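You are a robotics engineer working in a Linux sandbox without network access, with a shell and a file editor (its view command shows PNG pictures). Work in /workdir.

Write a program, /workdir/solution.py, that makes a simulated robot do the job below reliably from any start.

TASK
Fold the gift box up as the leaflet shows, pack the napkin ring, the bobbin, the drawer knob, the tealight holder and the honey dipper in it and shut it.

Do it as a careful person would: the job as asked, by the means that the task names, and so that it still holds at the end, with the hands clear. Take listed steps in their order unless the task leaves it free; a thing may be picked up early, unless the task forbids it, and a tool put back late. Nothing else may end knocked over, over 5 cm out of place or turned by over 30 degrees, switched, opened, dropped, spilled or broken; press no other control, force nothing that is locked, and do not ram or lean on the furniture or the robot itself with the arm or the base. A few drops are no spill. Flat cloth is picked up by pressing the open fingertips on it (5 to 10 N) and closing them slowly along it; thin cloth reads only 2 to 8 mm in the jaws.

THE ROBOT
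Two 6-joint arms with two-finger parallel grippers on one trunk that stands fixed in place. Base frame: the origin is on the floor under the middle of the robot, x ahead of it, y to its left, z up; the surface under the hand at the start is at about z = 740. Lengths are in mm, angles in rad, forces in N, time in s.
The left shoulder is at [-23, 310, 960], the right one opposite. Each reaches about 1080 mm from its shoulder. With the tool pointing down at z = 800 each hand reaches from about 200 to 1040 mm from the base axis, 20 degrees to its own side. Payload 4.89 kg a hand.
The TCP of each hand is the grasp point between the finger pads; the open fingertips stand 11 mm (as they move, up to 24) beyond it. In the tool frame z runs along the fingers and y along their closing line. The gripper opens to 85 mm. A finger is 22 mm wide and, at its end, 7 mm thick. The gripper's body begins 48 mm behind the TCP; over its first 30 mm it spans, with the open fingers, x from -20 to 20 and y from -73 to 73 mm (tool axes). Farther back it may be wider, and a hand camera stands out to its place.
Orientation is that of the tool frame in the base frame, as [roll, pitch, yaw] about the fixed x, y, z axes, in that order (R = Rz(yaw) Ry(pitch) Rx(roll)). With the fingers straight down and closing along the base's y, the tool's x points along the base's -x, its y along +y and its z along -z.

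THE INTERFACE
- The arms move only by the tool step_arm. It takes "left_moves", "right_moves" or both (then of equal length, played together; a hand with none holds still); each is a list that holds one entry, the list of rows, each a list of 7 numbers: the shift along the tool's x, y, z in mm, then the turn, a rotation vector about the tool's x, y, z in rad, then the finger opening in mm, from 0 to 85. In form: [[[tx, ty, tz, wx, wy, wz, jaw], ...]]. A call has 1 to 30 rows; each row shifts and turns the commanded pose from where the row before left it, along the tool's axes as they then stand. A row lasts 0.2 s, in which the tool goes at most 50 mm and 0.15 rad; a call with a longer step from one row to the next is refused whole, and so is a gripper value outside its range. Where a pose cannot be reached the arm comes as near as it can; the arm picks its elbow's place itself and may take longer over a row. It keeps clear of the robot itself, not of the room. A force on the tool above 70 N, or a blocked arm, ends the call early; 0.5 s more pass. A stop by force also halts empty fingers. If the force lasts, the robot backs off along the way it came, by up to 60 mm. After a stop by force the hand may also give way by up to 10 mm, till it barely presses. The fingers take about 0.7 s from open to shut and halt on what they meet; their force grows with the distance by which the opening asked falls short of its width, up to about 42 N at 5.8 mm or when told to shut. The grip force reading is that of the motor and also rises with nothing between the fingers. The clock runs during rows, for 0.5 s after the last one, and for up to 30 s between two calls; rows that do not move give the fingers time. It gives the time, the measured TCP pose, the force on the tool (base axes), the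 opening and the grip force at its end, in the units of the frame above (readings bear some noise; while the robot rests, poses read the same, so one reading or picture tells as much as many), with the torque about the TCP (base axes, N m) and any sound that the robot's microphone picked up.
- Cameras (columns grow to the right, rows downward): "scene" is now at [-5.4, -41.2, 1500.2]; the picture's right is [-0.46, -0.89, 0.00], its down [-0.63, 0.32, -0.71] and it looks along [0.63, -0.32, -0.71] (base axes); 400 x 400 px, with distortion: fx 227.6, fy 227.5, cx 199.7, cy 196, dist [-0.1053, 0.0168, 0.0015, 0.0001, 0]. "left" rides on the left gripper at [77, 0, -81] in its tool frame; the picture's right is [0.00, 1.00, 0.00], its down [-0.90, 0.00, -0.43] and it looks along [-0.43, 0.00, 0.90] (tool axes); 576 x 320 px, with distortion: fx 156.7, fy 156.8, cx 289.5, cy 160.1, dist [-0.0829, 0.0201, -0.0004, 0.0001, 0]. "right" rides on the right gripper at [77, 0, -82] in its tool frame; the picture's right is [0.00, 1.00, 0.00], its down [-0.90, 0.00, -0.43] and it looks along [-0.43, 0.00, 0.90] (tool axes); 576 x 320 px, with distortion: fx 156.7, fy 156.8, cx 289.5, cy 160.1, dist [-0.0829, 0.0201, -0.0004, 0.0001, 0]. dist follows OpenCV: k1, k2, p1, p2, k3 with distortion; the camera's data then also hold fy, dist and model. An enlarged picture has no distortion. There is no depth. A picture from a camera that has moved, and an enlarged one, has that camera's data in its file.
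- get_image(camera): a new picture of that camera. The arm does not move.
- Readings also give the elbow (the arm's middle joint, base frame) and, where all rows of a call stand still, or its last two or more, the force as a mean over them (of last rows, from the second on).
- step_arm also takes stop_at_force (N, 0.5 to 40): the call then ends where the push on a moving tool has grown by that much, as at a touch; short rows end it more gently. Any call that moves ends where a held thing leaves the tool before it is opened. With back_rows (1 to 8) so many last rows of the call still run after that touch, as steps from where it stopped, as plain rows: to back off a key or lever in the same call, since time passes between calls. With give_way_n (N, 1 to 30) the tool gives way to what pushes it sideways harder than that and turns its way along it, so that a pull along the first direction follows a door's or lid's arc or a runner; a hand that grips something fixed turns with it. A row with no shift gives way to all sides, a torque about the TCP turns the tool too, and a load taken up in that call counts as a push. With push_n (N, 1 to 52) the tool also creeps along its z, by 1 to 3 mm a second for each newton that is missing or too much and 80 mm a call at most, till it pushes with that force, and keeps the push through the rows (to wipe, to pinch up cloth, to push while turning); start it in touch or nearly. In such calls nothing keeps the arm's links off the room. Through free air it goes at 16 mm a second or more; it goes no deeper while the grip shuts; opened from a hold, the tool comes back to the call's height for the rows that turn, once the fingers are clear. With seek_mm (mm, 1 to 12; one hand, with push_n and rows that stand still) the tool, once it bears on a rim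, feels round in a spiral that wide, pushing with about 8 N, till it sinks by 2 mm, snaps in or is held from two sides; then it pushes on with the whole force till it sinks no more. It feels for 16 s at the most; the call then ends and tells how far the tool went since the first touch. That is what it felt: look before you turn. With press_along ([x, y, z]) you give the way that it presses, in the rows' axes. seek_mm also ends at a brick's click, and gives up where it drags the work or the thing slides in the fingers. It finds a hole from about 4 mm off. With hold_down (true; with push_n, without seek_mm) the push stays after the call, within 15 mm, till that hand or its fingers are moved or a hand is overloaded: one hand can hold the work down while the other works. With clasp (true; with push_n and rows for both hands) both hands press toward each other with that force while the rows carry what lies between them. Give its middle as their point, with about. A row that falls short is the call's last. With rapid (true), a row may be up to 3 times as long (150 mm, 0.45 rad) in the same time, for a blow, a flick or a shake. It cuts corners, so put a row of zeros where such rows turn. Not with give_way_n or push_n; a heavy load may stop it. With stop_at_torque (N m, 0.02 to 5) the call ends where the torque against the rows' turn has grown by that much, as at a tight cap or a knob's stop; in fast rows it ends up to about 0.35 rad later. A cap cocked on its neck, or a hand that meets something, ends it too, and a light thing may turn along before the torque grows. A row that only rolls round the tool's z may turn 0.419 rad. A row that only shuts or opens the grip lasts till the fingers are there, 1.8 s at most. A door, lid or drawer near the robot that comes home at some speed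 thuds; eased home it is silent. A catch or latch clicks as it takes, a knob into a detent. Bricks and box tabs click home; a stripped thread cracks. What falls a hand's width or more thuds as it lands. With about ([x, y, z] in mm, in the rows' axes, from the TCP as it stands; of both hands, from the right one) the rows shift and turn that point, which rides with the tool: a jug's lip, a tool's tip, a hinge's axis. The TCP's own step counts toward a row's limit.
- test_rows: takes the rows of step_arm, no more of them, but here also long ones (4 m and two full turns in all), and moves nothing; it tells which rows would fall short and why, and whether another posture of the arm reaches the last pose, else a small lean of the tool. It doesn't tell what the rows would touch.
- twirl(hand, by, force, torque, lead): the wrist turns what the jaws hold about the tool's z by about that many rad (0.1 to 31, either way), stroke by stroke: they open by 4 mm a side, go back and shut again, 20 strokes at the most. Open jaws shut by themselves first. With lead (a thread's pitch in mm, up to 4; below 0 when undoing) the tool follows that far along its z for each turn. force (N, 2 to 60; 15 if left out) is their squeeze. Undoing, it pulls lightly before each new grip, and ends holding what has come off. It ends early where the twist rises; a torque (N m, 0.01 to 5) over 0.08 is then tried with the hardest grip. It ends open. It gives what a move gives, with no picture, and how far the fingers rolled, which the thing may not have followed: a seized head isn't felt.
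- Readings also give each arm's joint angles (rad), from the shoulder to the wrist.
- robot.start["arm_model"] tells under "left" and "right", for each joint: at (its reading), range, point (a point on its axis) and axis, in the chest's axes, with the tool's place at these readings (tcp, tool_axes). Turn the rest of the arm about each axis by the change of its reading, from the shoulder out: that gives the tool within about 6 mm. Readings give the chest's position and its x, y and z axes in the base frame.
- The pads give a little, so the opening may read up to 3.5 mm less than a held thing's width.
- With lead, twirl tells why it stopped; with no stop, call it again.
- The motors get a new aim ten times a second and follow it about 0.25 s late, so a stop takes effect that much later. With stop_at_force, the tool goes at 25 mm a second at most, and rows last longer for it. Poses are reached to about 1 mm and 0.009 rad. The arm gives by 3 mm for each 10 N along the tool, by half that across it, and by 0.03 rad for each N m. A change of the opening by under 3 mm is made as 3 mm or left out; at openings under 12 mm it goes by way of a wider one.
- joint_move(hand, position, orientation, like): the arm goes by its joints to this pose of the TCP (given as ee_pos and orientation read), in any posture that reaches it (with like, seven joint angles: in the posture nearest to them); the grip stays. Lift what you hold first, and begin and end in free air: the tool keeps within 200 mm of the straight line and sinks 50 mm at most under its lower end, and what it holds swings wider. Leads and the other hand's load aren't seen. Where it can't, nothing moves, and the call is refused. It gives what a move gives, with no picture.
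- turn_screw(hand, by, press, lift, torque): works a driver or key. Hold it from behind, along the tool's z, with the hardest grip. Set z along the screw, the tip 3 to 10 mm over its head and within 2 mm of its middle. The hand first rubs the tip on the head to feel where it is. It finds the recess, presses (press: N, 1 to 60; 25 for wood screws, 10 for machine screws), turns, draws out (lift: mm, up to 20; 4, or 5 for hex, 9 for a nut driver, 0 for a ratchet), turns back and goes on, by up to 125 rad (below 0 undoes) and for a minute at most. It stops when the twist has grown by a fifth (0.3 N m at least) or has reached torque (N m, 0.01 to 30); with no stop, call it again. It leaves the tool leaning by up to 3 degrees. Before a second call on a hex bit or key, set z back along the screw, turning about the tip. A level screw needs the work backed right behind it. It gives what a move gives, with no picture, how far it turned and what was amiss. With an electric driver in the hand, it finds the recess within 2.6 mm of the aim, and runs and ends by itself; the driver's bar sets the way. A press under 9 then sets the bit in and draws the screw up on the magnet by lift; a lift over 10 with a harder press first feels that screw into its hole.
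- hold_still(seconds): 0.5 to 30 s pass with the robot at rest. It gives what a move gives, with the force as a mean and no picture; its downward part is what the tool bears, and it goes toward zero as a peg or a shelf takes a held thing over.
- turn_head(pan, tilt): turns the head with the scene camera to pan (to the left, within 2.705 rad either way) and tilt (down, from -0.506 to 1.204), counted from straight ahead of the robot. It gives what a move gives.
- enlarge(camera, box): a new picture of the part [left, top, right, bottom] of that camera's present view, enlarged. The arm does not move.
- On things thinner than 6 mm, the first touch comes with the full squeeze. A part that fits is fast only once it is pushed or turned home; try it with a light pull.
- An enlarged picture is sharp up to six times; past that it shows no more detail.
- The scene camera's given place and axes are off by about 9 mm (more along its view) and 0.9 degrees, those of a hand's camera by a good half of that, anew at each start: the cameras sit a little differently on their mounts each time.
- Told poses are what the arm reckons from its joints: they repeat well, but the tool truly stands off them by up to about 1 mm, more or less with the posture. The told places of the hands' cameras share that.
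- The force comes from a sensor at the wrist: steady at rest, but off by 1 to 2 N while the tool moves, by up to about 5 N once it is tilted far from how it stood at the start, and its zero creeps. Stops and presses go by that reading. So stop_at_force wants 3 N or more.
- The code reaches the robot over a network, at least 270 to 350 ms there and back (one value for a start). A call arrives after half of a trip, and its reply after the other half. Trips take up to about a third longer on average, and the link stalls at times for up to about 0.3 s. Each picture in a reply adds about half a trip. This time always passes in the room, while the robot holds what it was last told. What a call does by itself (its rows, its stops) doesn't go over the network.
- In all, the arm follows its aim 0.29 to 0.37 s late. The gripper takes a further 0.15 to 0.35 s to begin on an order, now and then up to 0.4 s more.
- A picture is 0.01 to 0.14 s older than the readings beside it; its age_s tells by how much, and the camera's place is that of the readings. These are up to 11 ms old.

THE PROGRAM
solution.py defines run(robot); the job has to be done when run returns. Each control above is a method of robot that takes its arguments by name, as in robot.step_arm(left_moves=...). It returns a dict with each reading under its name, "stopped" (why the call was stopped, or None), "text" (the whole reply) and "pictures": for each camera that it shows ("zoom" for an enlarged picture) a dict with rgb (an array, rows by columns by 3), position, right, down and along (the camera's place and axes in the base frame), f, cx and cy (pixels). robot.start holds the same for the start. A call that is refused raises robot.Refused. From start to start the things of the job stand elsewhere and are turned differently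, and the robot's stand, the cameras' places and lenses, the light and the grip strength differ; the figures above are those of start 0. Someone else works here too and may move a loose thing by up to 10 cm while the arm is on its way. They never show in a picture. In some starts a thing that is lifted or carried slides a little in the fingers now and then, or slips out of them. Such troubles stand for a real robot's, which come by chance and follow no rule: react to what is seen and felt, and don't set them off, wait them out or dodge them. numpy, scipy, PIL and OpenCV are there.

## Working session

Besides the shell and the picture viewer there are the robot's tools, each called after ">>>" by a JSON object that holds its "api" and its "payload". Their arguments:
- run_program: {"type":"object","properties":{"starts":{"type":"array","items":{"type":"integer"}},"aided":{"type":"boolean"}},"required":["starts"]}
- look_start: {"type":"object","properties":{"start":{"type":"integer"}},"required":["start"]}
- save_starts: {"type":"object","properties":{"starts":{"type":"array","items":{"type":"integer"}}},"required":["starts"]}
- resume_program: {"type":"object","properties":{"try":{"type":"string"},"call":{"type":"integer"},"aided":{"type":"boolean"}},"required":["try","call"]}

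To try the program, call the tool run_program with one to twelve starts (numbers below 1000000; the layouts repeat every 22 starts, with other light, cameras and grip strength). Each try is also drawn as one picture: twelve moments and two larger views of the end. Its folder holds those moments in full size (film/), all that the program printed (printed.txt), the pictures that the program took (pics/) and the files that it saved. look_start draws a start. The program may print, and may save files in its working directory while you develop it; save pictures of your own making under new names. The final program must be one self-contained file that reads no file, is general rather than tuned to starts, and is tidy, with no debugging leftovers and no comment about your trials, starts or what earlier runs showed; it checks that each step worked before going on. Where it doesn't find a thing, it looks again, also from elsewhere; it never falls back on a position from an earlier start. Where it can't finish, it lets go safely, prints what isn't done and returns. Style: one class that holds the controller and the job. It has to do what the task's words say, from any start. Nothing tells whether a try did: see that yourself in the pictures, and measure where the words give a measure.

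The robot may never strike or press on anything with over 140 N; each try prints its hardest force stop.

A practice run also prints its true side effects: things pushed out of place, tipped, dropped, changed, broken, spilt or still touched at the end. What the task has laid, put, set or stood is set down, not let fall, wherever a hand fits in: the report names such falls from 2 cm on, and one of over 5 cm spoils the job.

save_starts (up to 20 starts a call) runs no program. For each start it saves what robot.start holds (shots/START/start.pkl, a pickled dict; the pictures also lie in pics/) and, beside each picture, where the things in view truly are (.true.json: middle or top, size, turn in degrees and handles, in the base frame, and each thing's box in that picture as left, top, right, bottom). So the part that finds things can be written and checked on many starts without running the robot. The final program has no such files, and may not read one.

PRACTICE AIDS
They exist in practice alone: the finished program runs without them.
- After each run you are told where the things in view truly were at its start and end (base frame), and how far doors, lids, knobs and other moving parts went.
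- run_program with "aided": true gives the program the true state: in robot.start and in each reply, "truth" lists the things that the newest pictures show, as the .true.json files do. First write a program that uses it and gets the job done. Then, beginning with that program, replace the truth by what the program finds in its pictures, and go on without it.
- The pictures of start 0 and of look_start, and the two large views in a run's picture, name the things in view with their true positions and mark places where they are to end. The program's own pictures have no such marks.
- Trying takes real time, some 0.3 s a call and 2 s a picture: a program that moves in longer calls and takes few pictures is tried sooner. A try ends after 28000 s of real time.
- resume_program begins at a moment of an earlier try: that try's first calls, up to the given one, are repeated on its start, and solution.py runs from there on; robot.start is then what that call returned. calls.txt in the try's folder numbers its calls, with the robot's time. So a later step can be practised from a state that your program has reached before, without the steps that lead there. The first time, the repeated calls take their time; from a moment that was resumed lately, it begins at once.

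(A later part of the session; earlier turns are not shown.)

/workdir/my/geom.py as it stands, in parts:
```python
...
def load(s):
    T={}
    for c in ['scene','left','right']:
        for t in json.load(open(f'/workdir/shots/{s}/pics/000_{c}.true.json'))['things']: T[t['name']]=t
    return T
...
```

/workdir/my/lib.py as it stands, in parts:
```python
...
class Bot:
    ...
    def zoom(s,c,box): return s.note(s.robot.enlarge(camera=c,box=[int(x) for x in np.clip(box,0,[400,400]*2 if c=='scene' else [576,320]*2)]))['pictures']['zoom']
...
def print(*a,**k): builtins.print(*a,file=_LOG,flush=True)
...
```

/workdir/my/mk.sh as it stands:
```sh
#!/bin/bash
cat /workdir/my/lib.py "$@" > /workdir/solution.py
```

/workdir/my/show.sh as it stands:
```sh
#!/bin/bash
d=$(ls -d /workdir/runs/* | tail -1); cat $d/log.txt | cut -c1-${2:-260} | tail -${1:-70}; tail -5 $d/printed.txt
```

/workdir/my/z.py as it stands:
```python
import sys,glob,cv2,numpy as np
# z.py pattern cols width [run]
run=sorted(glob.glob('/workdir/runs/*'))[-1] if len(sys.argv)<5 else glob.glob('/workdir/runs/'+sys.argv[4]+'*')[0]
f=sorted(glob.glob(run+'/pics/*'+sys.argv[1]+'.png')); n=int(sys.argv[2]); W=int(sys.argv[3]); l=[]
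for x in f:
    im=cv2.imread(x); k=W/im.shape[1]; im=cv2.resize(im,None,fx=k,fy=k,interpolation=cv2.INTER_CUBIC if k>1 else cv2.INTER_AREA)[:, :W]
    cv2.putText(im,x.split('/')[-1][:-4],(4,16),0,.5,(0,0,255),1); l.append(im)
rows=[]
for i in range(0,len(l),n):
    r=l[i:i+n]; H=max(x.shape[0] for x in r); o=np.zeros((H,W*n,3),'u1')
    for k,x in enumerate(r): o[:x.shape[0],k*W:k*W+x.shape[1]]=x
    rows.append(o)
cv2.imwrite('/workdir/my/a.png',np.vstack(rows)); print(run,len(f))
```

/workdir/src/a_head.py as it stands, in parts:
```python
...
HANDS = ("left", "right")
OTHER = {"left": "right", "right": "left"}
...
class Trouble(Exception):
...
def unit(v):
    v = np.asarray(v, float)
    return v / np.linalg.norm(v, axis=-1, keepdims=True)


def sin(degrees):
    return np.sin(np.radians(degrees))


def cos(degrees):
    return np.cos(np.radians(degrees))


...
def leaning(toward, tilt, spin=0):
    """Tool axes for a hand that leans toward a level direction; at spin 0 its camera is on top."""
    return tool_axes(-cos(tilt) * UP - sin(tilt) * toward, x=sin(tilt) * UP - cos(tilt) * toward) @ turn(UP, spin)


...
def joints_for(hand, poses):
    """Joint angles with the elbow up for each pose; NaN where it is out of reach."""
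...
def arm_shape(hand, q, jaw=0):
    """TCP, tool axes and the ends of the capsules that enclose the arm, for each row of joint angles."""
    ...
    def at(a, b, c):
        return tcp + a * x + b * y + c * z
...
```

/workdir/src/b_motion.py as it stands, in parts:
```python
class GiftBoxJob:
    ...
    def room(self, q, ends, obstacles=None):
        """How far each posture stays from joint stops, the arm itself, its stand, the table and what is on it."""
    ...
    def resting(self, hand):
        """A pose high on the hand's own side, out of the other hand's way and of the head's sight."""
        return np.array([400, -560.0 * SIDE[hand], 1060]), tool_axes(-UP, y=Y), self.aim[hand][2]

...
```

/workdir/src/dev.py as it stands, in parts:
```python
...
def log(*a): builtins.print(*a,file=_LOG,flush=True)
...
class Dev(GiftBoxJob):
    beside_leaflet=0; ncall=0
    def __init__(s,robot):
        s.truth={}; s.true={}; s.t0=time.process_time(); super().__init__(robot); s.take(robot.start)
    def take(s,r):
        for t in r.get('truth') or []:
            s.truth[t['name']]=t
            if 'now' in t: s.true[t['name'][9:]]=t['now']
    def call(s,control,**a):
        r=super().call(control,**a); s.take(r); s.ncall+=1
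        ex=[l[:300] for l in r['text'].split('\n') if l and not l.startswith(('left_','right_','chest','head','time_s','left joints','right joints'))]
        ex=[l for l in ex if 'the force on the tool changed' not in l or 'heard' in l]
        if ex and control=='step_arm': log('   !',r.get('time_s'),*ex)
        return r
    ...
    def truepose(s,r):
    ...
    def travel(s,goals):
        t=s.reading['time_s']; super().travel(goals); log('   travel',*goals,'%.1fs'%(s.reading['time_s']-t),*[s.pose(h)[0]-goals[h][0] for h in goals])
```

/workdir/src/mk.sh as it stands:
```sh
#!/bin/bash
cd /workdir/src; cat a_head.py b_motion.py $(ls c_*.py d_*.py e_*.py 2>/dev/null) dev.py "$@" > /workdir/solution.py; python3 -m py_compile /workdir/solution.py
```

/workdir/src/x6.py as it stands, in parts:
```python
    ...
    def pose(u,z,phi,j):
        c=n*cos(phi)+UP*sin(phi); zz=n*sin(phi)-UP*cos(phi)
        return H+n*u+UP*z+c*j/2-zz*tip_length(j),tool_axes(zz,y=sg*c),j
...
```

>>> {"api": "resume_program", "payload": {"try": "059_start15", "call": 196, "aided": true}}

```text
start 15: the program ran to its end; ended at 518 s after 24 calls; force stops 0; side effects: none; picture: runs/060_start15/film.png
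truly, at the start (base frame, mm): gift box middle [572.0, -210.0, 741.0], turned 2.0 degrees; napkin ring middle [588.0, -507.0, 751.0], turned -19.0 degrees; gift box inside top [572.0, -208.0, 743.0], turned 2.0 degrees; bobbin middle [582.0, -606.0, 752.0], turned -6.0 degrees; drawer knob middle [480.0, -468.0, 752.0], turned -158.0 degrees; tealight holder middle [787.0, -406.0, 751.0], turned -83.0 degrees; honey dipper middle [879.0, -550.0, 751.0], turned -16.0 degrees; gift box left front ear middle [457.0, -342.0, 741.0], turned to -0.0 degrees (shut 90.0, open 0.0); gift box back wall middle [567.0, -84.0, 741.0], turned to -0.0 degrees (shut 90.0, open 0.0); gift box lid middle [563.0, 36.0, 741.0], turned to 0.0 degrees (shut 90.0, open 0.0); gift box inner wall middle [579.0, -390.0, 741.0], turned to 0.0 degrees (shut 90.0, open 0.0); gift box left lid wing middle [452.0, 35.0, 741.0], turned to 0.0 degrees (shut 90.0, open 0.0); gift box left back ear middle [447.0, -90.0, 741.0], turned to 0.0 degrees (shut 90.0, open 0.0); gift box right lid wing middle [673.0, 44.0, 741.0], turned to 0.0 degrees (shut 90.0, open 0.0); gift box right back ear middle [688.0, -80.0, 741.0], turned to 0.0 degrees (shut 90.0, open 0.0); gift box wall top middle [578.0, -363.0, 741.0], turned to 0.0 degrees (shut 90.0, open 0.0)
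truly, at the end (base frame, mm): gift box middle [520.0, -76.0, 741.0], turned -5.0 degrees; napkin ring middle [588.0, -507.0, 751.0], turned -19.0 degrees; gift box inside top [521.0, -75.0, 743.0], turned -5.0 degrees; bobbin middle [582.0, -606.0, 752.0], turned -6.0 degrees; drawer knob middle [480.0, -468.0, 752.0], turned -158.0 degrees; gift box wall top middle [513.0, -174.0, 789.0], turned to 93.5 degrees (shut 90.0, open 0.0); gift box back wall middle [528.0, 26.0, 766.0], turned to 87.5 degrees (shut 90.0, open 0.0); gift box lid middle [521.0, -69.0, 786.0], turned to 94.3 degrees (shut 90.0, open 0.0); gift box inner wall middle [513.0, -171.0, 765.0], turned to 85.6 degrees (shut 90.0, open 0.0); gift box lid flap middle [513.0, -166.0, 764.0], turned to 85.4 degrees (shut 90.0, open 0.0); gift box front wall middle [512.0, -178.0, 766.0], turned to 89.4 degrees (shut 90.0, open 0.0); gift box right back ear middle [598.0, 16.0, 766.0], turned to 89.4 degrees (shut 90.0, open 0.0); gift box left back ear middle [459.0, 27.0, 765.0], turned to 89.5 degrees (shut 90.0, open 0.0); gift box right lid wing middle [610.0, -79.0, 767.0], turned to 96.3 degrees (shut 90.0, open 0.0); gift box left lid wing middle [430.0, -65.0, 767.0], turned to 94.3 degrees (shut 90.0, open 0.0); gift box right side middle [617.0, -84.0, 766.0], turned to 89.6 degrees (shut 90.0, open 0.0)
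truly, parts that move: gift box left front ear turns from 90 (shut) to 0 (open) degrees: -0 at the start, -0 to -0 on the way, -0 at the end; gift box back wall turns from 90 (shut) to 0 (open) degrees: -0 at the start, -0 to 90.5 on the way, 87.5 at the end; gift box lid turns from 90 (shut) to 0 (open) degrees: 0 at the start, -0.8 to 94.3 on the way, 94.3 at the end; gift box inner wall turns from 90 (shut) to 0 (open) degrees: 0 at the start, 0 to 85.6 on the way, 85.6 at the end; gift box left lid wing turns from 90 (shut) to 0 (open) degrees: 0 at the start, 0 to 94.5 on the way, 94.3 at the end; gift box left back ear turns from 90 (shut) to 0 (open) degrees: 0 at the start, 0 to 90.1 on the way, 89.5 at the end; gift box right lid wing turns from 90 (shut) to 0 (open) degrees: 0 at the start, 0 to 96.6 on the way, 96.3 at the end; gift box right back ear turns from 90 (shut) to 0 (open) degrees: 0 at the start, 0 to 90.3 on the way, 89.4 at the end
```

```bash
cd /workdir; my/show.sh 50 250; rm runs/060*/pics/2[0-3]*zoom.png; python3 my/z.py zoom 6 250
```

```text
front    #5 474.9 L [ 0.5 77.4 60.7] F [1.3 0.9 0.5] j80/1 R [  -0.2 -112.7  119.4] F [ 0.7  1.5 -0.2] j0/19 box [-0.1 -0.4] -5.0 0 WT=94 FW=89 IW=86 BW=90 flap=63 lid=72 RBE=90 LBE=90 RW=97 LW=94 RS=90 LS=91 tab [7.5 0.2]
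f80      #7 477.5 L [ 0.5 77.4 60.4] F [1.3 1.  0.1] j80/0 R [   0.  -113.8  107. ] F [1.  0.5 0.1] j0/17 box [0.7 2.7] -5.0 0 WT=94 FW=89 IW=86 BW=90 flap=65 lid=74 RBE=90 LBE=90 RW=97 LW=94 RS=90 LS=91 tab [7.5 0.2]
f100     #9 479.4 L [ 0.5 77.8 60.7] F [ 1.6  3.6 -0.3] j81/2 R [  -0.1 -107.9  104.4] F [ 0.3 -1.7  1.4] j0/16 box [0.6 3.7] -4.0 0 WT=94 FW=89 IW=86 BW=89 flap=83 lid=76 RBE=90 LBE=90 RW=97 LW=94 RS=90 LS=91 tab [7.5 0.2]
f108     #11 481.1 L [ 0.5 77.9 60.8] F [1.3 4.6 0.6] j81/2 R [  -0.3 -105.3  103.7] F [ 1.2 -3.2  0.8] j0/16 box [0.6 3.7] -5.0 0 WT=94 FW=89 IW=86 BW=88 flap=91 lid=76 RBE=90 LBE=90 RW=97 LW=94 RS=90 LS=91 tab [7.5 0.2]
l78      #13 483.2 L [ 0.3 76.6 54. ] F [1.  4.7 1.3] j81/2 R [  -0.5 -108.2   84.2] F [ 0.8 -1.5  1.7] j0/16 box [0.7 2.7] -5.0 0 WT=94 FW=89 IW=86 BW=86 flap=92 lid=83 RBE=89 LBE=90 RW=96 LW=94 RS=90 LS=91 tab [7.5 0.2]
l81      #15 485.3 L [ 0.7 75.5 51.4] F [1.5 5.6 1.9] j81/3 R [  -0.1 -108.9   74.5] F [ 0.3 -2.7  1.6] j0/16 box [0.8 1.7] -5.0 0 WT=94 FW=89 IW=86 BW=87 flap=94 lid=86 RBE=89 LBE=90 RW=96 LW=94 RS=90 LS=91 tab [7.5 0.2]
out      #17 487.5 L [ 0.2 74.2 50.5] F [1.1 1.3 0. ] j80/0 R [   0.3 -130.2   74.5] F [0.6 2.2 0.6] j0/20 box [-0.1 -0.4] -4.0 0 WT=94 FW=89 IW=86 BW=87 flap=90 lid=86 RBE=89 LBE=90 RW=96 LW=94 RS=90 LS=91 tab [7.5 0.2]
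home     #19 491.8 L [ 0.2 74.2 50.5] F [ 0.9  1.  -0.3] j80/0 R [  0.2 -77.2  71.5] F [1.2 1.2 1.3] j0/16 box [-0.  -1.4] -4.0 0 WT=94 FW=89 IW=86 BW=88 flap=85 lid=94 RBE=89 LBE=90 RW=96 LW=94 RS=90 LS=91 tab [7.5 0.2]
off      #22 496.2 L [ 0.3 74.  99.9] F [ 1.2  1.3 -0.7] j80/0 R [ -0.  -77.4 121.9] F [0.7 1.6 0.4] j0/18 box [-0.  -1.4] -5.0 0 WT=94 FW=89 IW=86 BW=88 flap=85 lid=94 RBE=89 LBE=90 RW=96 LW=94 RS=90 LS=91 tab [7.5 0.2]
wait     #24 517.7 L [ 0.4 74.1 99.9] F [ 1.   1.3 -0.7] j80/0 R [  0.1 -77.4 121.8] F [0.6 1.  0.1] j0/19 box [-0.  -1.4] -5.0 0 WT=94 FW=89 IW=86 BW=88 flap=85 lid=94 RBE=89 LBE=90 RW=96 LW=94 RS=90 LS=91 tab [7.5 0.2]
/workdir/runs/060_start15 11rm: cannot remove 'runs/060*/pics/2[0-3]*zoom.png': No such file or directory
```

View /workdir/my/a.png

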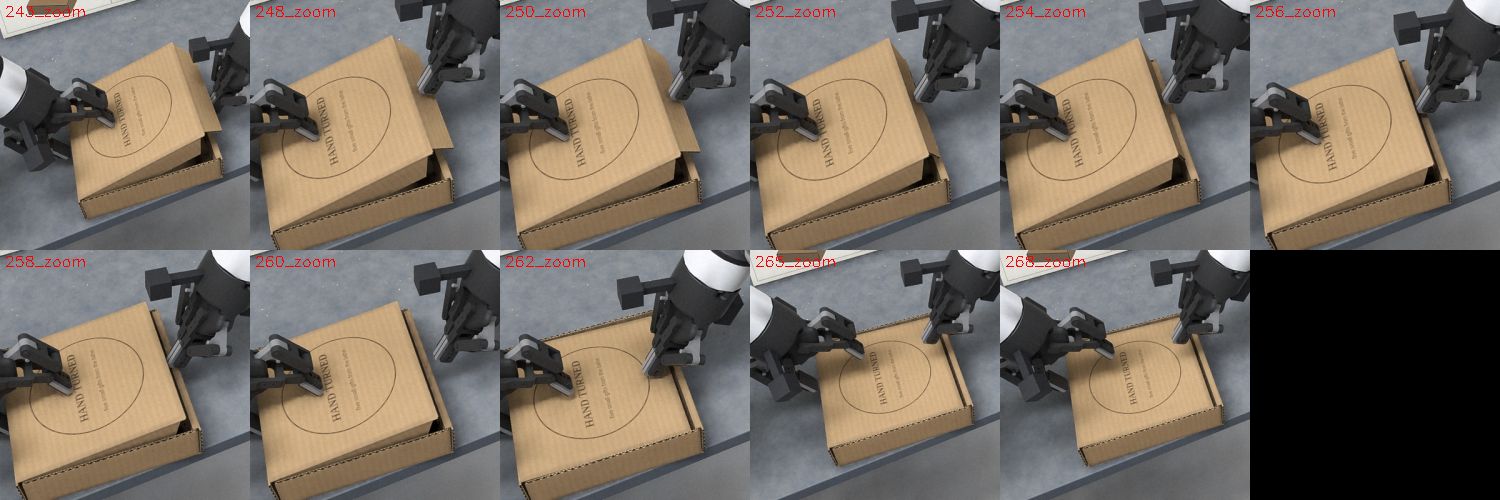

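```bash
cd /workdir; for r in 033 034 035 036 037; do echo == $r; cut -c1-170 runs/${r}_*/log.txt | head -14; done; cat src/x4.py | head -40
```

```text
== 033
plan right 0 spot [ 82. -95.  58.] az 40 tilt 45 room 16 cpu 0.05
   travel left 3.8s [-0.8  0.1 -0. ]
open      251.1 L [ 87.1 -89.7  85.6] F [ 0.8 -0.1  1. ] j0 R [  0.5 -97.4  37.6] F [0.9 1.  0.2] j20 box [ 1.1 -4.5] -1.0 0 IW=116 FW=90 WT=46 LFE=90 RFE=90 RBE=-41 LBE=
        tab [  0.  -81.9   6.8] 89.5 46.1 116.3 1.1 20.4
light     253.5 L [ 87.2 -89.8  85.6] F [ 0.8 -0.1  1.1] j0 R [  0.6 -97.5  37.9] F [-0.1 -0.4  1.3] j16 box [ 1.  -2.5] -1.0 0 IW=124 FW=90 WT=45 LFE=90 RFE=90 RBE=-41 L
        tab [  0.  -87.4   5.2] 90.4 45.3 123.6 5.6 15.6
press25   255.1 L [ 87.2 -89.6  77.3] F [-3.3  2.5 19.9] j0 R [  0.6 -97.4  37.9] F [ 1.7 -1.3  0.2] j14 box [ 1.  -1.5] -1.0 0 IW=118 FW=90 WT=53 LFE=90 RFE=90 RBE=-41 L
        tab [  0.  -88.6   4.4] 90.0 52.6 118.4 2.5 14.4
press40   256.7 L [ 87.8 -89.   75.4] F [-7.5  5.6 38. ] j0 R [  0.5 -97.3  38.2] F [ 2.2 -1.4  0.3] j14 box [ 3.  -0.4] -2.0 0 IW=101 FW=89 WT=72 LFE=90 RFE=90 RBE=-41 L
        tab [  0.  -89.4   2.3] 89.3 71.7 101.4 1.7 14.0
press52   258.3 L [ 88.3 -89.1  74.9] F [-8.8  7.1 51.8] j0 R [  0.4 -97.2  38.5] F [ 2.5 -1.5  0.3] j14 box [ 4.  -0.4] -2.0 0 IW=101 FW=89 WT=72 LFE=90 RFE=90 RBE=-41 L
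        tab [  0.  -89.3   2.3] 89.2 71.9 101.1 2.2 14.0
press52   259.8 L [ 88.5 -89.5  75.1] F [-7.7  6.6 51.9] j0 R [  0.5 -97.3  38.6] F [ 2.5 -2.2  0.5] j14 box [ 4.  -1.4] -2.0 0 IW=101 FW=89 WT=72 LFE=90 RFE=90 RBE=-41 L
        tab [  0.  -89.2   2.3] 89.2 72.0 100.9 2.6 14.4
== 034
   travel right 2.1s [-0.  -0.5 -0.9]
start     176.7 L [ 0.3 96.  27.2] F [-2.4  1.6 41. ] j0 R [  -0.3 -217.1   97.9] F [-0.2  0.9  0.1] j0 box [-0.4  0.5] -1.0 0 RBE=-41 LBE=-38 LFE=74 RS=87 LS=85
        tab [   0.  -103.3    1.6] -0.0 0.1 -0.0 20.8 0.0
z0 -0.49999999999997724
push0     182.9 L [ 0.4 96.1 27.2] F [-1.6  2.2 40.8] j0 R [  -0.3 -206.7   24. ] F [ -0.2 -13.2   2.1] j0 box [0.6 0.5] -1.0 0 RBE=-41 LBE=-38 LFE=74 RS=87 LS=85 RFE=75
        tab [   0.  -103.3    1.5] -0.0 0.0 -0.0 21.0 0.0
push      184.2 L [ 0.6 96.8 27.3] F [-1.9  4.3 40.9] j0 R [   0.1 -204.9   23.9] F [ -1.1 -20.7   2.3] j0 box [0.6 0.5] -1.0 0 RBE=-41 LBE=-38 LFE=74 RS=87 LS=85 RFE=75
        tab [   0.  -103.3    1.5] -0.0 -0.0 0.0 21.1 0.0
t45       187.8 L [ 0.9 97.6 27.3] F [-1.7  6.6 41.1] j0 R [   0.6 -191.5   56.8] F [ -0.1 -15.2  10. ] j0 box [0.6 1.5] -1.0 0 RBE=-41 LBE=-38 LFE=74 RS=87 LS=85 WT=14 I
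        tab [  0.  -89.7  36.8] -0.0 14.5 29.0 20.6 0.0
rest      189.9 L [ 1.  97.6 27.3] F [-1.8  5.4 41.2] j0 R [   0.2 -212.1   24.6] F [0.8 0.1 0.4] j0 box [0.6 1.5] -1.0 0 RBE=-41 LBE=-38 LFE=74 RS=87 LS=85 IW=10 RFE=75
        tab [   0.  -102.5   10.6] 0.1 0.2 10.3 21.2 0.0
arc5      191.2 L [ 1.  97.7 27.3] F [-1.4  6.9 40.7] j0 R [   0.3 -211.3   26.6] F [ -2.2 -21.8   5.3] j0 box [0.6 1.5] -1.0 0 RBE=-41 LBE=-38 LFE=74 RS=87 LS=85 IW=12 R
        tab [   0.  -102.    12.5] -0.0 0.5 12.5 21.3 0.0
== 035
   travel right 1.7s [-0.5 -0.4 -0.3]
start     176.3 L [ 0.2 96.  27.2] F [-2.7  1.3 40.7] j0 R [  -0.8 -221.    98.5] F [0.6 0.7 0. ] j0 box [-0.4  0.5] -1.0 0 RBE=-41 LBE=-38 LFE=74 RS=87 LS=85 RFE=75
        tab [   0.  -103.3    1.6] -0.0 0.1 -0.0 21.0 0.0
z0 -0.29999999999993177
push0     182.5 L [ 0.3 96.1 27.2] F [-2.2  2.7 40.9] j0 R [  -0.6 -212.6   24.2] F [  0.1 -18.5   2.2] j0 box [0.6 0.5] -1.0 0 RBE=-41 LBE=-38 LFE=74 RS=87 LS=85 RFE=75
        tab [   0.  -103.3    1.6] -0.0 0.1 -0.0 16.1 0.0
push      183.6 L [ 0.6 97.  27.3] F [-2.   5.3 41.1] j0 R [  -0.4 -211.4   24.2] F [ -0.1 -21.2   1.7] j0 box [0.5 1.5] -1.0 0 RBE=-41 LBE=-38 LFE=74 RS=87 LS=85 RFE=75
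        tab [   0.  -103.3    1.5] -0.0 0.0 0.0 16.2 0.0
t45       187.2 L [ 0.8 97.9 27.2] F [-1.9  7.2 40.8] j0 R [   0.  -197.7   58.6] F [ -0.3 -16.4  10.6] j0 box [0.5 2.5] -1.0 0 RBE=-41 LBE=-38 LFE=74 RS=87 LS=85 WT=14 I
        tab [  0.  -88.7  37.7] -0.0 13.7 31.5 16.5 0.0
rest      189.2 L [ 0.9 97.9 27.2] F [-1.8  6.4 41. ] j0 R [   0.  -216.5   24.7] F [0.6 0.4 0.4] j0 box [0.5 2.5] -1.0 0 RBE=-41 LBE=-38 LFE=74 RS=87 LS=85 IW=14 RFE=75
        tab [   0.  -101.5   15.1] 0.4 1.0 14.2 21.2 0.0
arc5      190.6 L [ 0.9 97.9 27.2] F [-1.6  6.6 40.8] j0 R [  -0.1 -209.7   24.8] F [ 0.1 -4.3  0.5] j0 box [0.5 1.5] -1.0 0 RBE=-41 LBE=-38 LFE=74 RS=87 LS=85 WT=1 IW=15
        tab [   0.  -101.3   15.8] 0.4 1.1 14.9 16.2 0.0
== 036
   travel right 1.7s [-0.5 -0.  -0.8]
start     176.3 L [ 0.2 96.  27.2] F [-2.3  1.5 41.1] j0 R [  -0.8 -220.6   98. ] F [ 1.1  1.1 -0.1] j0 box [-0.4  0.5] -1.0 0 RBE=-41 LBE=-38 LFE=74 RS=87 LS=85 RFE=75
        tab [   0.  -103.3    1.6] -0.0 0.1 -0.0 21.0 0.0
z0 2.275957200481571e-14
push0     182.5 L [ 0.3 96.1 27.2] F [-1.7  2.4 41. ] j0 R [  -0.5 -212.8   24.2] F [  1.2 -15.3   1.8] j0 box [0.6 0.5] -1.0 0 RBE=-41 LBE=-38 LFE=74 RS=87 LS=85 RFE=75
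        tab [   0.  -103.3    1.6] -0.0 0.1 -0.0 16.1 0.0
push      183.8 L [ 0.6 97.5 27.3] F [-2.   6.1 41.3] j0 R [   0.1 -210.9   24.2] F [ -0.4 -22.4   2.3] j0 box [0.5 1.5] -1.0 0 RBE=-41 LBE=-38 LFE=74 RS=87 LS=85 RFE=75
        tab [   0.  -103.3    1.6] -0.0 0.0 0.1 16.3 0.0
t45       187.4 L [ 0.9 98.5 27.2] F [-1.7  8.4 41.2] j0 R [   0.3 -196.9   57.4] F [  0.5 -13.6   8.2] j0 box [0.5 2.5] -1.0 0 RBE=-41 LBE=-38 LFE=74 RS=87 LS=85 WT=15 I
        tab [  0.  -87.7  38.8] -0.0 14.7 32.1 15.8 0.0
rest      189.3 L [ 0.9 98.4 27.2] F [-1.7  7.2 41. ] j0 R [  -0.2 -217.5   24.4] F [ 0.8  0.5 -0.4] j0 box [0.5 2.5] -1.0 0 RBE=-41 LBE=-38 LFE=74 RS=87 LS=85 WT=2 IW=14
        tab [   0.  -101.4   15.4] 0.3 2.1 13.5 21.1 0.0
arc5      190.7 L [ 1.  98.3 27.2] F [-1.7  7.  41. ] j0 R [  -0.5 -209.4   24.3] F [ 1.1 -1.8 -0.3] j0 box [0.5 2.5] -1.0 0 RBE=-41 LBE=-38 LFE=74 RS=87 LS=85 WT=2 IW=14
        tab [   0.  -101.4   15.6] 0.4 2.1 13.5 16.2 0.0
== 037
   travel left right 2.4s [-0.3 -0.1 -0.1] [-0.7 -0.4  0.4]
pressed  #4 5.7 L [ 0.3 28.8 14.5] F [-2.4  1.8 11. ] j82/5 box [-0.  -0.1] 2.0 0 
   ! 9.7 stopped in row 15 (left hand): the held thing left the tool; the commanded pose is now the measured one
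slid     #6 10.9 L [-51.  130.7  15.5] F [-1.  -1.5  3.3] j80/1 box [-52.1  77. ] -4.0 0 
slid     #8 12.4 L [ -5.4  53.6 100.7] F [-0.1  0.2  0.2] j80/0 box [ 0.2 -0.3] -4.0 0 
   travel left right 2.3s [-0.7  0.3 -2.6] [-0.6 -0.2  0.3]
pressed  #11 18.1 L [ 0.7 29.8 15. ] F [-2.6  0.6 10.6] j81/4 box [ 0.2 -0.3] -4.0 0 
slid     #12 21.8 L [-11.  102.5  14.4] F [-1.7 -3.4 11.4] j82/7 box [-7.9 55.3] -3.0 0 
   ! 23.1 stopped in row 3 (left hand): the held thing left the tool; the commanded pose is now the measured one
slid     #16 25.7 L [ -1.9  46.6 103. ] F [0.2 0.1 0.1] j79/0 box [-0.3  0.3] -3.0 0 
plan left 1 spot [ -0. -80.   3.] az 280 tilt 35 room 30 cpu 1.92
   travel left right 5.2s [-0.5  0.4 -0.1] [-1.   0.6  0.4]
push     #23 41.6 L [152.8   2.3  25.2] F [20.4  2.3  0.3] j0/16 hold44 box [-1.3  0.2] -2.0 0 RS=2
t45      #24 46.1 L [133.7   0.1  51.4] F [1.  0.1 1. ] j0/20 hold41 box [-2.3  0.2] -2.0 0 RS=6
def run(robot):
    s=Dev(robot); h='right'
    s.origin,s.axes=np.array([520.5,-108.3,740]),turn(UP,-1.0); s.edge=(X,410.)
    s.folds.update({'right side':87,'left side':85,'right front ear':75,'left front ear':75,'right back ear':-40,'left back ear':-40})
    s.aim[h]=(*s.aim[h][:2],0); s.aim['left']=(*s.aim['left'][:2],0); s.holder='left'; s.spot=s.at(0,80,3)
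    def S(t):
        F=panel_frames(s.true); Q,o=F['inner wall']; s.S(t); log('        tab',Q@[0,-205,1.5]+o-[0,-101.7,0],s.true.get('front wall'),s.true.get('wall top'),s.true.get('inner wall'),s.reading['right_finger_force'],s.reading['right_opening'])
    n=s.axes[:,1]
    R=min((tool_axes(-UP,y=k*n) for k in (1,-1)),key=lambda R:abs(joints_for(h,[(s.at(0,-150,30),R)])[0,5]))
    def lead(u,z): return s.at(0,-101.7+u-7,z+TIP),R,0
    s.travel({h:lead(-108,75)}); s.fix('right'); S('start')
    s.stroke(h,(40,lead(-108,12)),(8,lead(-108,3)))
    s.stroke(h,(1.5,lead(-108,-8)),stop_at_force=3)
    z0=s.pose(h)[0][2]-TIP-740-0.6; log('z0',z0)
    push=21; short=7
    s.stroke(h,(3,lead(-108,z0),lead(-101+short,z0))); S('push0')
    short+=np.clip((push+s.force(h)@n)/2,-5,8)
    s.stroke(h,(2,lead(-101+short,z0))); S('push')
    s.stroke(h,(20,*[lead(-50-(51-short)*cos(a),z0+(51-.7*short)*sin(a)) for a in (2,4,7,10,13,16,19,22,26,30,35,40,45)])); S('t45')
    s.stroke(h,(12,lead(-88,31),lead(-104,15),lead(-104,1))); S('rest')
    def arc(a): r=np.interp(a,[5,15,50,60],[96,94,89,88]); return lead(-r*cos(a),r*sin(a)+1.5-np.interp(a,[5,30,60],[9,11,15]))
    for A in ([5],[8,11,15],[20,25,30],[35,40,45],[50,55,60]):
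        s.stroke(h,(6,*map(arc,A))); S('arc%d'%A[-1])
    for p in [(-20,68),(0,71),(16,72),(30,68),(40,60),(43,55)]:
        s.stroke(h,(6,lead(*p))); S(str(p))
    def jaws(a,b,z): return s.at(0,-101.7+(a+b)/2,z+tip_length(b-a)),R,b-a
    s.stroke(h,(3,*[jaws(a,36,55) for a in (24,18,12,6,0,-6,-10)])); S('open')
    s.stroke(h,(3,jaws(-10,38,47),jaws(-5,39,41))); S('down')
    def roll(a,r=35): return jaws(-1,6.7+r*cos(a)+1.5*sin(a),49.3-r*sin(a)+1.5*cos(a))
    for A in ([25,35],[45,55],[65,72],[80]):
        s.stroke(h,(4,*map(roll,A))); S('roll%d'%A[-1])
    p=jaws(-1.5,8.2,13)[0]
    s.stroke(h,(4,*[(p,R,0)]*4)); S('squeeze')
    s.stroke(h,(2,(p-6*UP,R,0))); S('down')
    s.stroke(h,(4,*[(p,R,30)]*4)); S('open')
    s.stroke(h,(30,(p+80*UP,R,30))); S('off')
    s.travel({h:s.resting(h)}); s.fix(); s.shot(s.at(0,-100,20),25); S('parked')
```

View /workdir/my/map0.png

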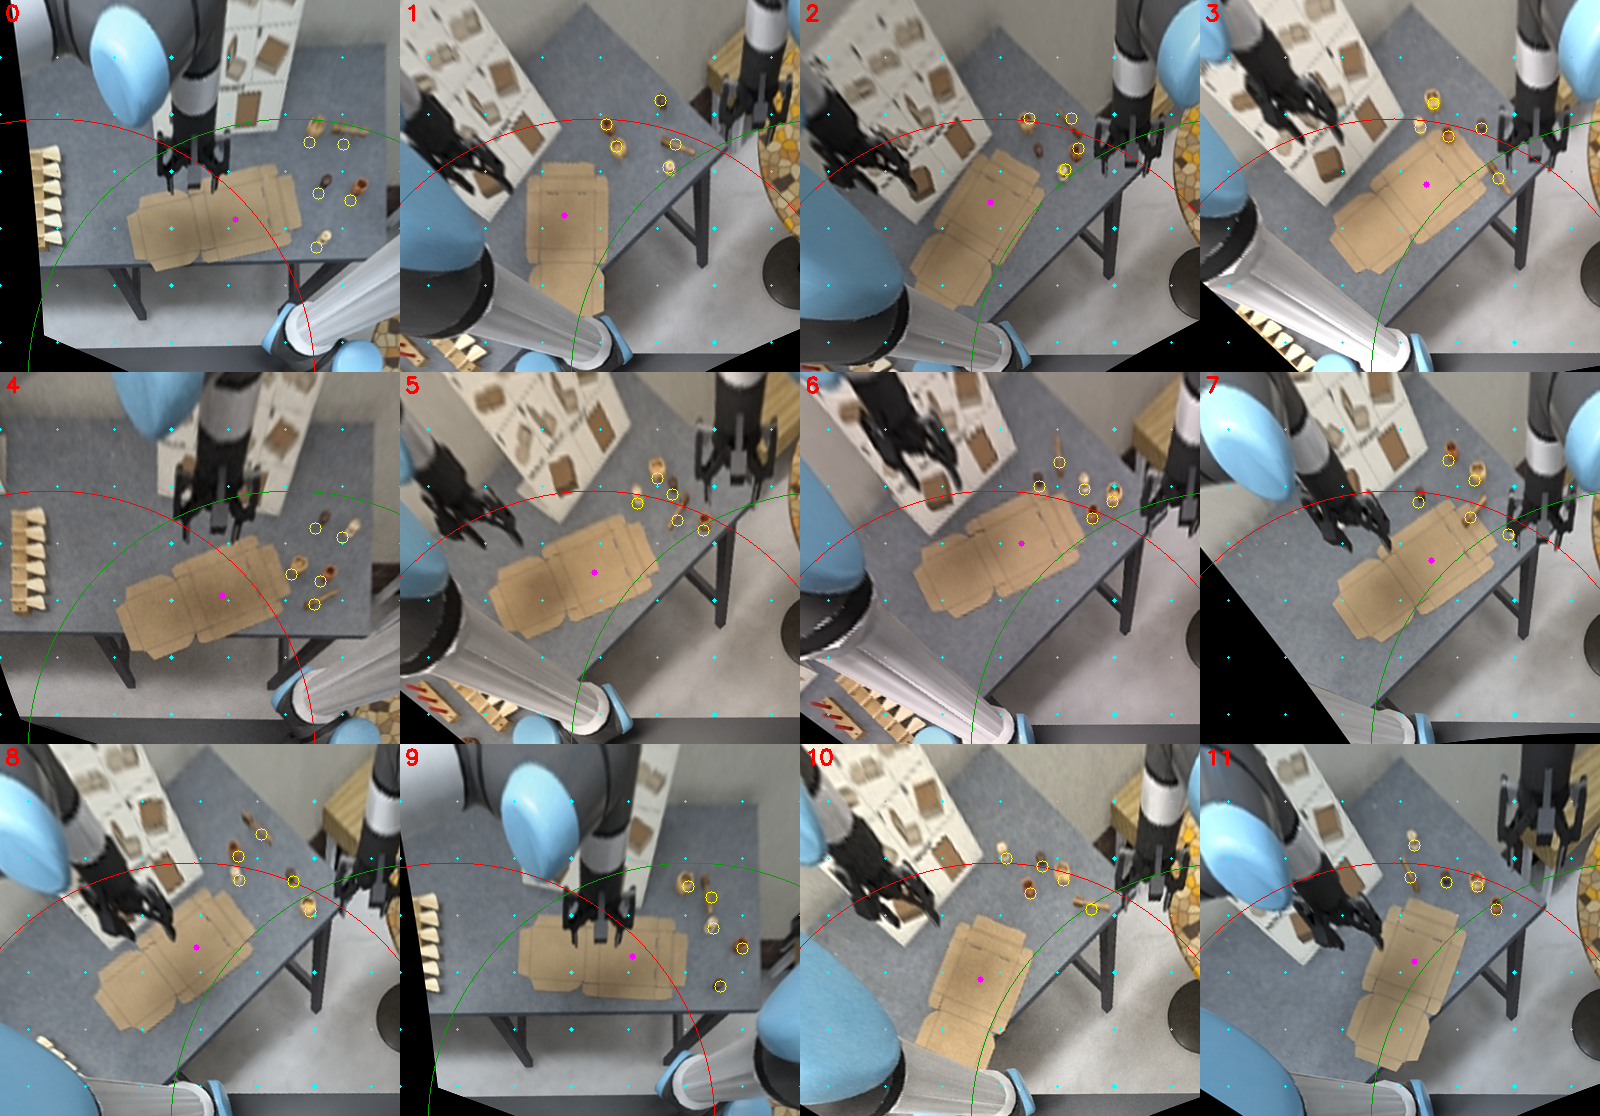

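```bash
cd /workdir; ls runs/004*/pics | head -40; for f in $(ls runs/004*/pics/*zoom.json | head -2) shots/1/pics/000_left.json; do cat $f | tr -d ' \n' | cut -c1-700; echo; done; python3 - <<'EOF'
import cv2,glob,pickle
for f in sorted(glob.glob('runs/004*/pics/*.png'))[:14]: print(f,cv2.imread(f).shape)
print(cv2.imread(sorted(glob.glob('runs/060*/pics/*zoom.png'))[-1]).shape)
S=pickle.load(open('shots/1/start.pkl','rb')); print(S.keys()); print({k:(v if k!='rgb' else v.shape) for k,v in S['pictures']['left'].items()})
print(cv2.__version__)
EOF
nproc; free -g | head -2
```

```text
000_left.json
000_left.png
000_right.json
000_right.png
000_scene.json
000_scene.png
003_left.json
003_left.png
004_zoom.json
004_zoom.png
007_left.json
007_left.png
008_zoom.json
008_zoom.png
010_left.json
010_left.png
011_zoom.json
011_zoom.png
015_left.json
015_left.png
018_zoom.json
018_zoom.png
020_zoom.json
020_zoom.png
023_zoom.json
023_zoom.png
025_zoom.json
025_zoom.png
{"position":[539.3,-218.5,1079.4],"right":[0.0385,0.9993,0.0038],"down":[0.9816,-0.0386,0.1866],"along":[0.1866,-0.0034,-0.9824],"f":279.0,"cx":290.9,"cy":189.2,"age_s":0.047}

{"position":[547.5,-17.9,1079.8],"right":[0.0393,0.9992,-0.0027],"down":[0.9818,-0.0381,0.1858],"along":[0.1855,-0.01,-0.9826],"f":279.0,"cx":290.9,"cy":189.2,"age_s":0.025}

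{"position":[426.8,549.6,1083.8],"right":[-0.0008,1.0,0.0011],"down":[0.9032,0.0002,0.4291],"along":[0.4291,0.0013,-0.9032],"f":156.7,"cx":289.5,"cy":160.1,"fy":156.8,"dist":[-0.0829,0.0201,-0.0004,0.0001,0],"model":"radial","age_s":0.039}

runs/004_start9/pics/000_left.png (320, 576, 3)
runs/004_start9/pics/000_right.png (320, 576, 3)
runs/004_start9/pics/000_scene.png (400, 400, 3)
runs/004_start9/pics/003_left.png (320, 576, 3)
runs/004_start9/pics/004_zoom.png (320, 576, 3)
runs/004_start9/pics/007_left.png (320, 576, 3)
runs/004_start9/pics/008_zoom.png (320, 576, 3)
runs/004_start9/pics/010_left.png (320, 576, 3)
runs/004_start9/pics/011_zoom.png (320, 576, 3)
runs/004_start9/pics/015_left.png (320, 576, 3)
runs/004_start9/pics/018_zoom.png (320, 576, 3)
runs/004_start9/pics/020_zoom.png (320, 576, 3)
runs/004_start9/pics/023_zoom.png (320, 576, 3)
runs/004_start9/pics/025_zoom.png (320, 576, 3)
(400, 400, 3)
dict_keys(['stopped', 'text', 'time_s', 'left_ee_pos', 'left_orientation', 'left_wrist_force', 'left_wrist_torque', 'left_opening', 'left_finger_force', 'left_joint angles', 'left_elbow', 'right_ee_pos', 'right_orientation', 'right_wrist_force', 'right_wrist_torque', 'right_opening', 'right_finger_force', 'right_joint angles', 'right_elbow', 'chest position', 'chest axes', 'head pan, tilt', 'pictures', 'arm_model'])
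{'position': array([ 426.8,  549.6, 1083.8]), 'right': array([-8.0e-04,  1.0e+00,  1.1e-03]), 'down': array([9.032e-01, 2.000e-04, 4.291e-01]), 'along': array([ 0.4291,  0.0013, -0.9032]), 'f': 156.7, 'cx': 289.5, 'cy': 160.1, 'fy': 156.8, 'dist': array([-0.0829,  0.0201, -0.0004,  0.0001,  0.    ]), 'model': 'radial', 'age_s': 0.039, 'rgb': (320, 576, 3)}
4.12.0
2
               total        used        free      shared  buff/cache   available
Mem:               3           0           3           0           0           3
```

```bash
cd /workdir; python3 - <<'EOF'
import json,glob,numpy as np
for s in range(22):
    T={}
    for f in glob.glob(f'shots/{s}/pics/*.true.json'):
        d=json.load(open(f)); d=d if isinstance(d,list) else d['things']
        for t in d: T[t['name']]=t
    L=T.get('box leaflet'); g=T['gift box']
    others=[(n,t.get('centre',t.get('top')),t.get('size')) for n,t in T.items() if not n.startswith('gift box') and n not in ('napkin ring','bobbin','drawer knob','tealight holder','honey dipper','box leaflet')]
    print(s,'box',g['centre'],g['yaw'],'leaf',L and (L['centre'],L['size'],L['yaw'],L.get('tilt')), len(others), others[:2] if s<3 else '')
EOF
```

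```text
0 box [631.0, -224.0, 742.0] 11.0 leaf None 0 []
1 box [645.0, 525.0, 742.0] 90.0 leaf None 0 []
2 box [690.0, 434.0, 742.0] 58.0 leaf None 0 []
3 box [753.0, 306.0, 741.0] 39.0 leaf None 0 
4 box [618.0, -180.0, 741.0] 22.0 leaf None 0 
5 box [699.0, 420.0, 742.0] 23.0 leaf None 0 
6 box [801.0, 324.0, 741.0] 26.0 leaf None 0 
7 box [740.0, 289.0, 741.0] 36.0 leaf None 0 
8 box [687.0, 411.0, 741.0] 38.0 leaf None 0 
9 box [656.0, -215.0, 742.0] -4.0 leaf None 0 
10 box [576.0, 468.0, 742.0] 68.0 leaf None 0 
11 box [638.0, 350.0, 741.0] 70.0 leaf None 0 
12 box [692.0, 354.0, 741.0] 82.0 leaf None 0 
13 box [781.0, 449.0, 741.0] 50.0 leaf None 0 
14 box [633.0, 432.0, 741.0] 60.0 leaf None 0 
15 box [572.0, -210.0, 741.0] 2.0 leaf None 0 
16 box [746.0, 207.0, 741.0] 53.0 leaf None 0 
17 box [662.0, 376.0, 742.0] 51.0 leaf None 0 
18 box [618.0, 467.0, 742.0] 20.0 leaf None 0 
19 box [698.0, -213.0, 741.0] -2.0 leaf None 0 
20 box [651.0, 327.0, 741.0] 57.0 leaf None 0 
21 box [703.0, 302.0, 741.0] 33.0 leaf None 0 
```

```bash
cd /workdir/src; python3 - <<'EOF'
s=open('dev.py').read()
s=s.replace("        r=super().call(control,**a); s.take(r); s.ncall+=1\n","""        r=super().call(control,**a); s.take(r); s.ncall+=1
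        if control in ('get_image','enlarge'):
            pickle.dump({'reply':r,'reading':{k:v for k,v in s.reading.items() if k!='pictures'},'args':a,'true':dict(s.true),'folds':dict(s.folds),'origin':s.origin,'axes':s.axes,'tag':s.tag},open('v%03d.pkl'%s.ncall,'wb'))
""").replace("beside_leaflet=0; ncall=0","beside_leaflet=0; ncall=0; tag=''")
open('dev.py','w').write(s)
EOF
cat > x24.py <<'EOF'
def vantage(self, hand, target, distance, across):
        ways=[]
        for heading, tilt, spin in itertools.product(range(0,360,30),(0,15,30,45,60),(0,90,180,270)):
            axes=leaning(np.array([cos(heading),sin(heading),0]),tilt,spin)
            sight=axes@unit([-0.23,0,0.97])
            place=target-distance*sight-axes@[77,0,-81]
            if place[2]>self.table+170: ways.append(((place,axes,85),-sight[2]+(0.3*(axes[:,1]@across) if across is not None else 0)))
        poses=[w[0] for w in ways]; q=joints_for(hand,poses); room=self.room(q,arm_shape(hand,q,85)[2])
        effort=np.nan_to_num(np.abs(q-joints_for(hand,[self.pose(hand)])).max(1))
        score=np.where(room>20,np.array([w[1] for w in ways])-0.03*effort,-9)
        return poses[score.argmax()] if score.max()>-9 else None
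def run(robot):
    s=Dev(robot); s.origin,s.axes=s.truepose(robot.start)
    s.travel({h:s.resting(h) for h in HANDS})
    d=s.at(0,60,0)-[0,0,1500]; s.call('turn_head',pan=float(np.arctan2(d[1],d[0])),tilt=float(np.arctan2(-d[2],np.hypot(*d[:2]))))
    s.tag='scene'; s.call('get_image',camera='scene'); s.call('enlarge',camera='scene',box=[80,80,320,320])
    for h,T,D,ac in (('left',(0,90),340,Y),('left',(0,90),300,-Y),('left',(0,-200),380,X),('right',(0,0),380,None)):
        p=vantage(s,h,s.at(*T,0),D,None if ac is None else s.axes@ac)
        if p is None: log('none',h); continue
        try: s.travel({h:p,OTHER[h]:s.resting(OTHER[h])})
        except Trouble as e: log(e); continue
        s.tag=h; s.call('get_image',camera=h); s.call('enlarge',camera=h,box=[116,20,460,211]); s.S(h)
EOF
./mk.sh x24.py
```

```text
(no output)
```

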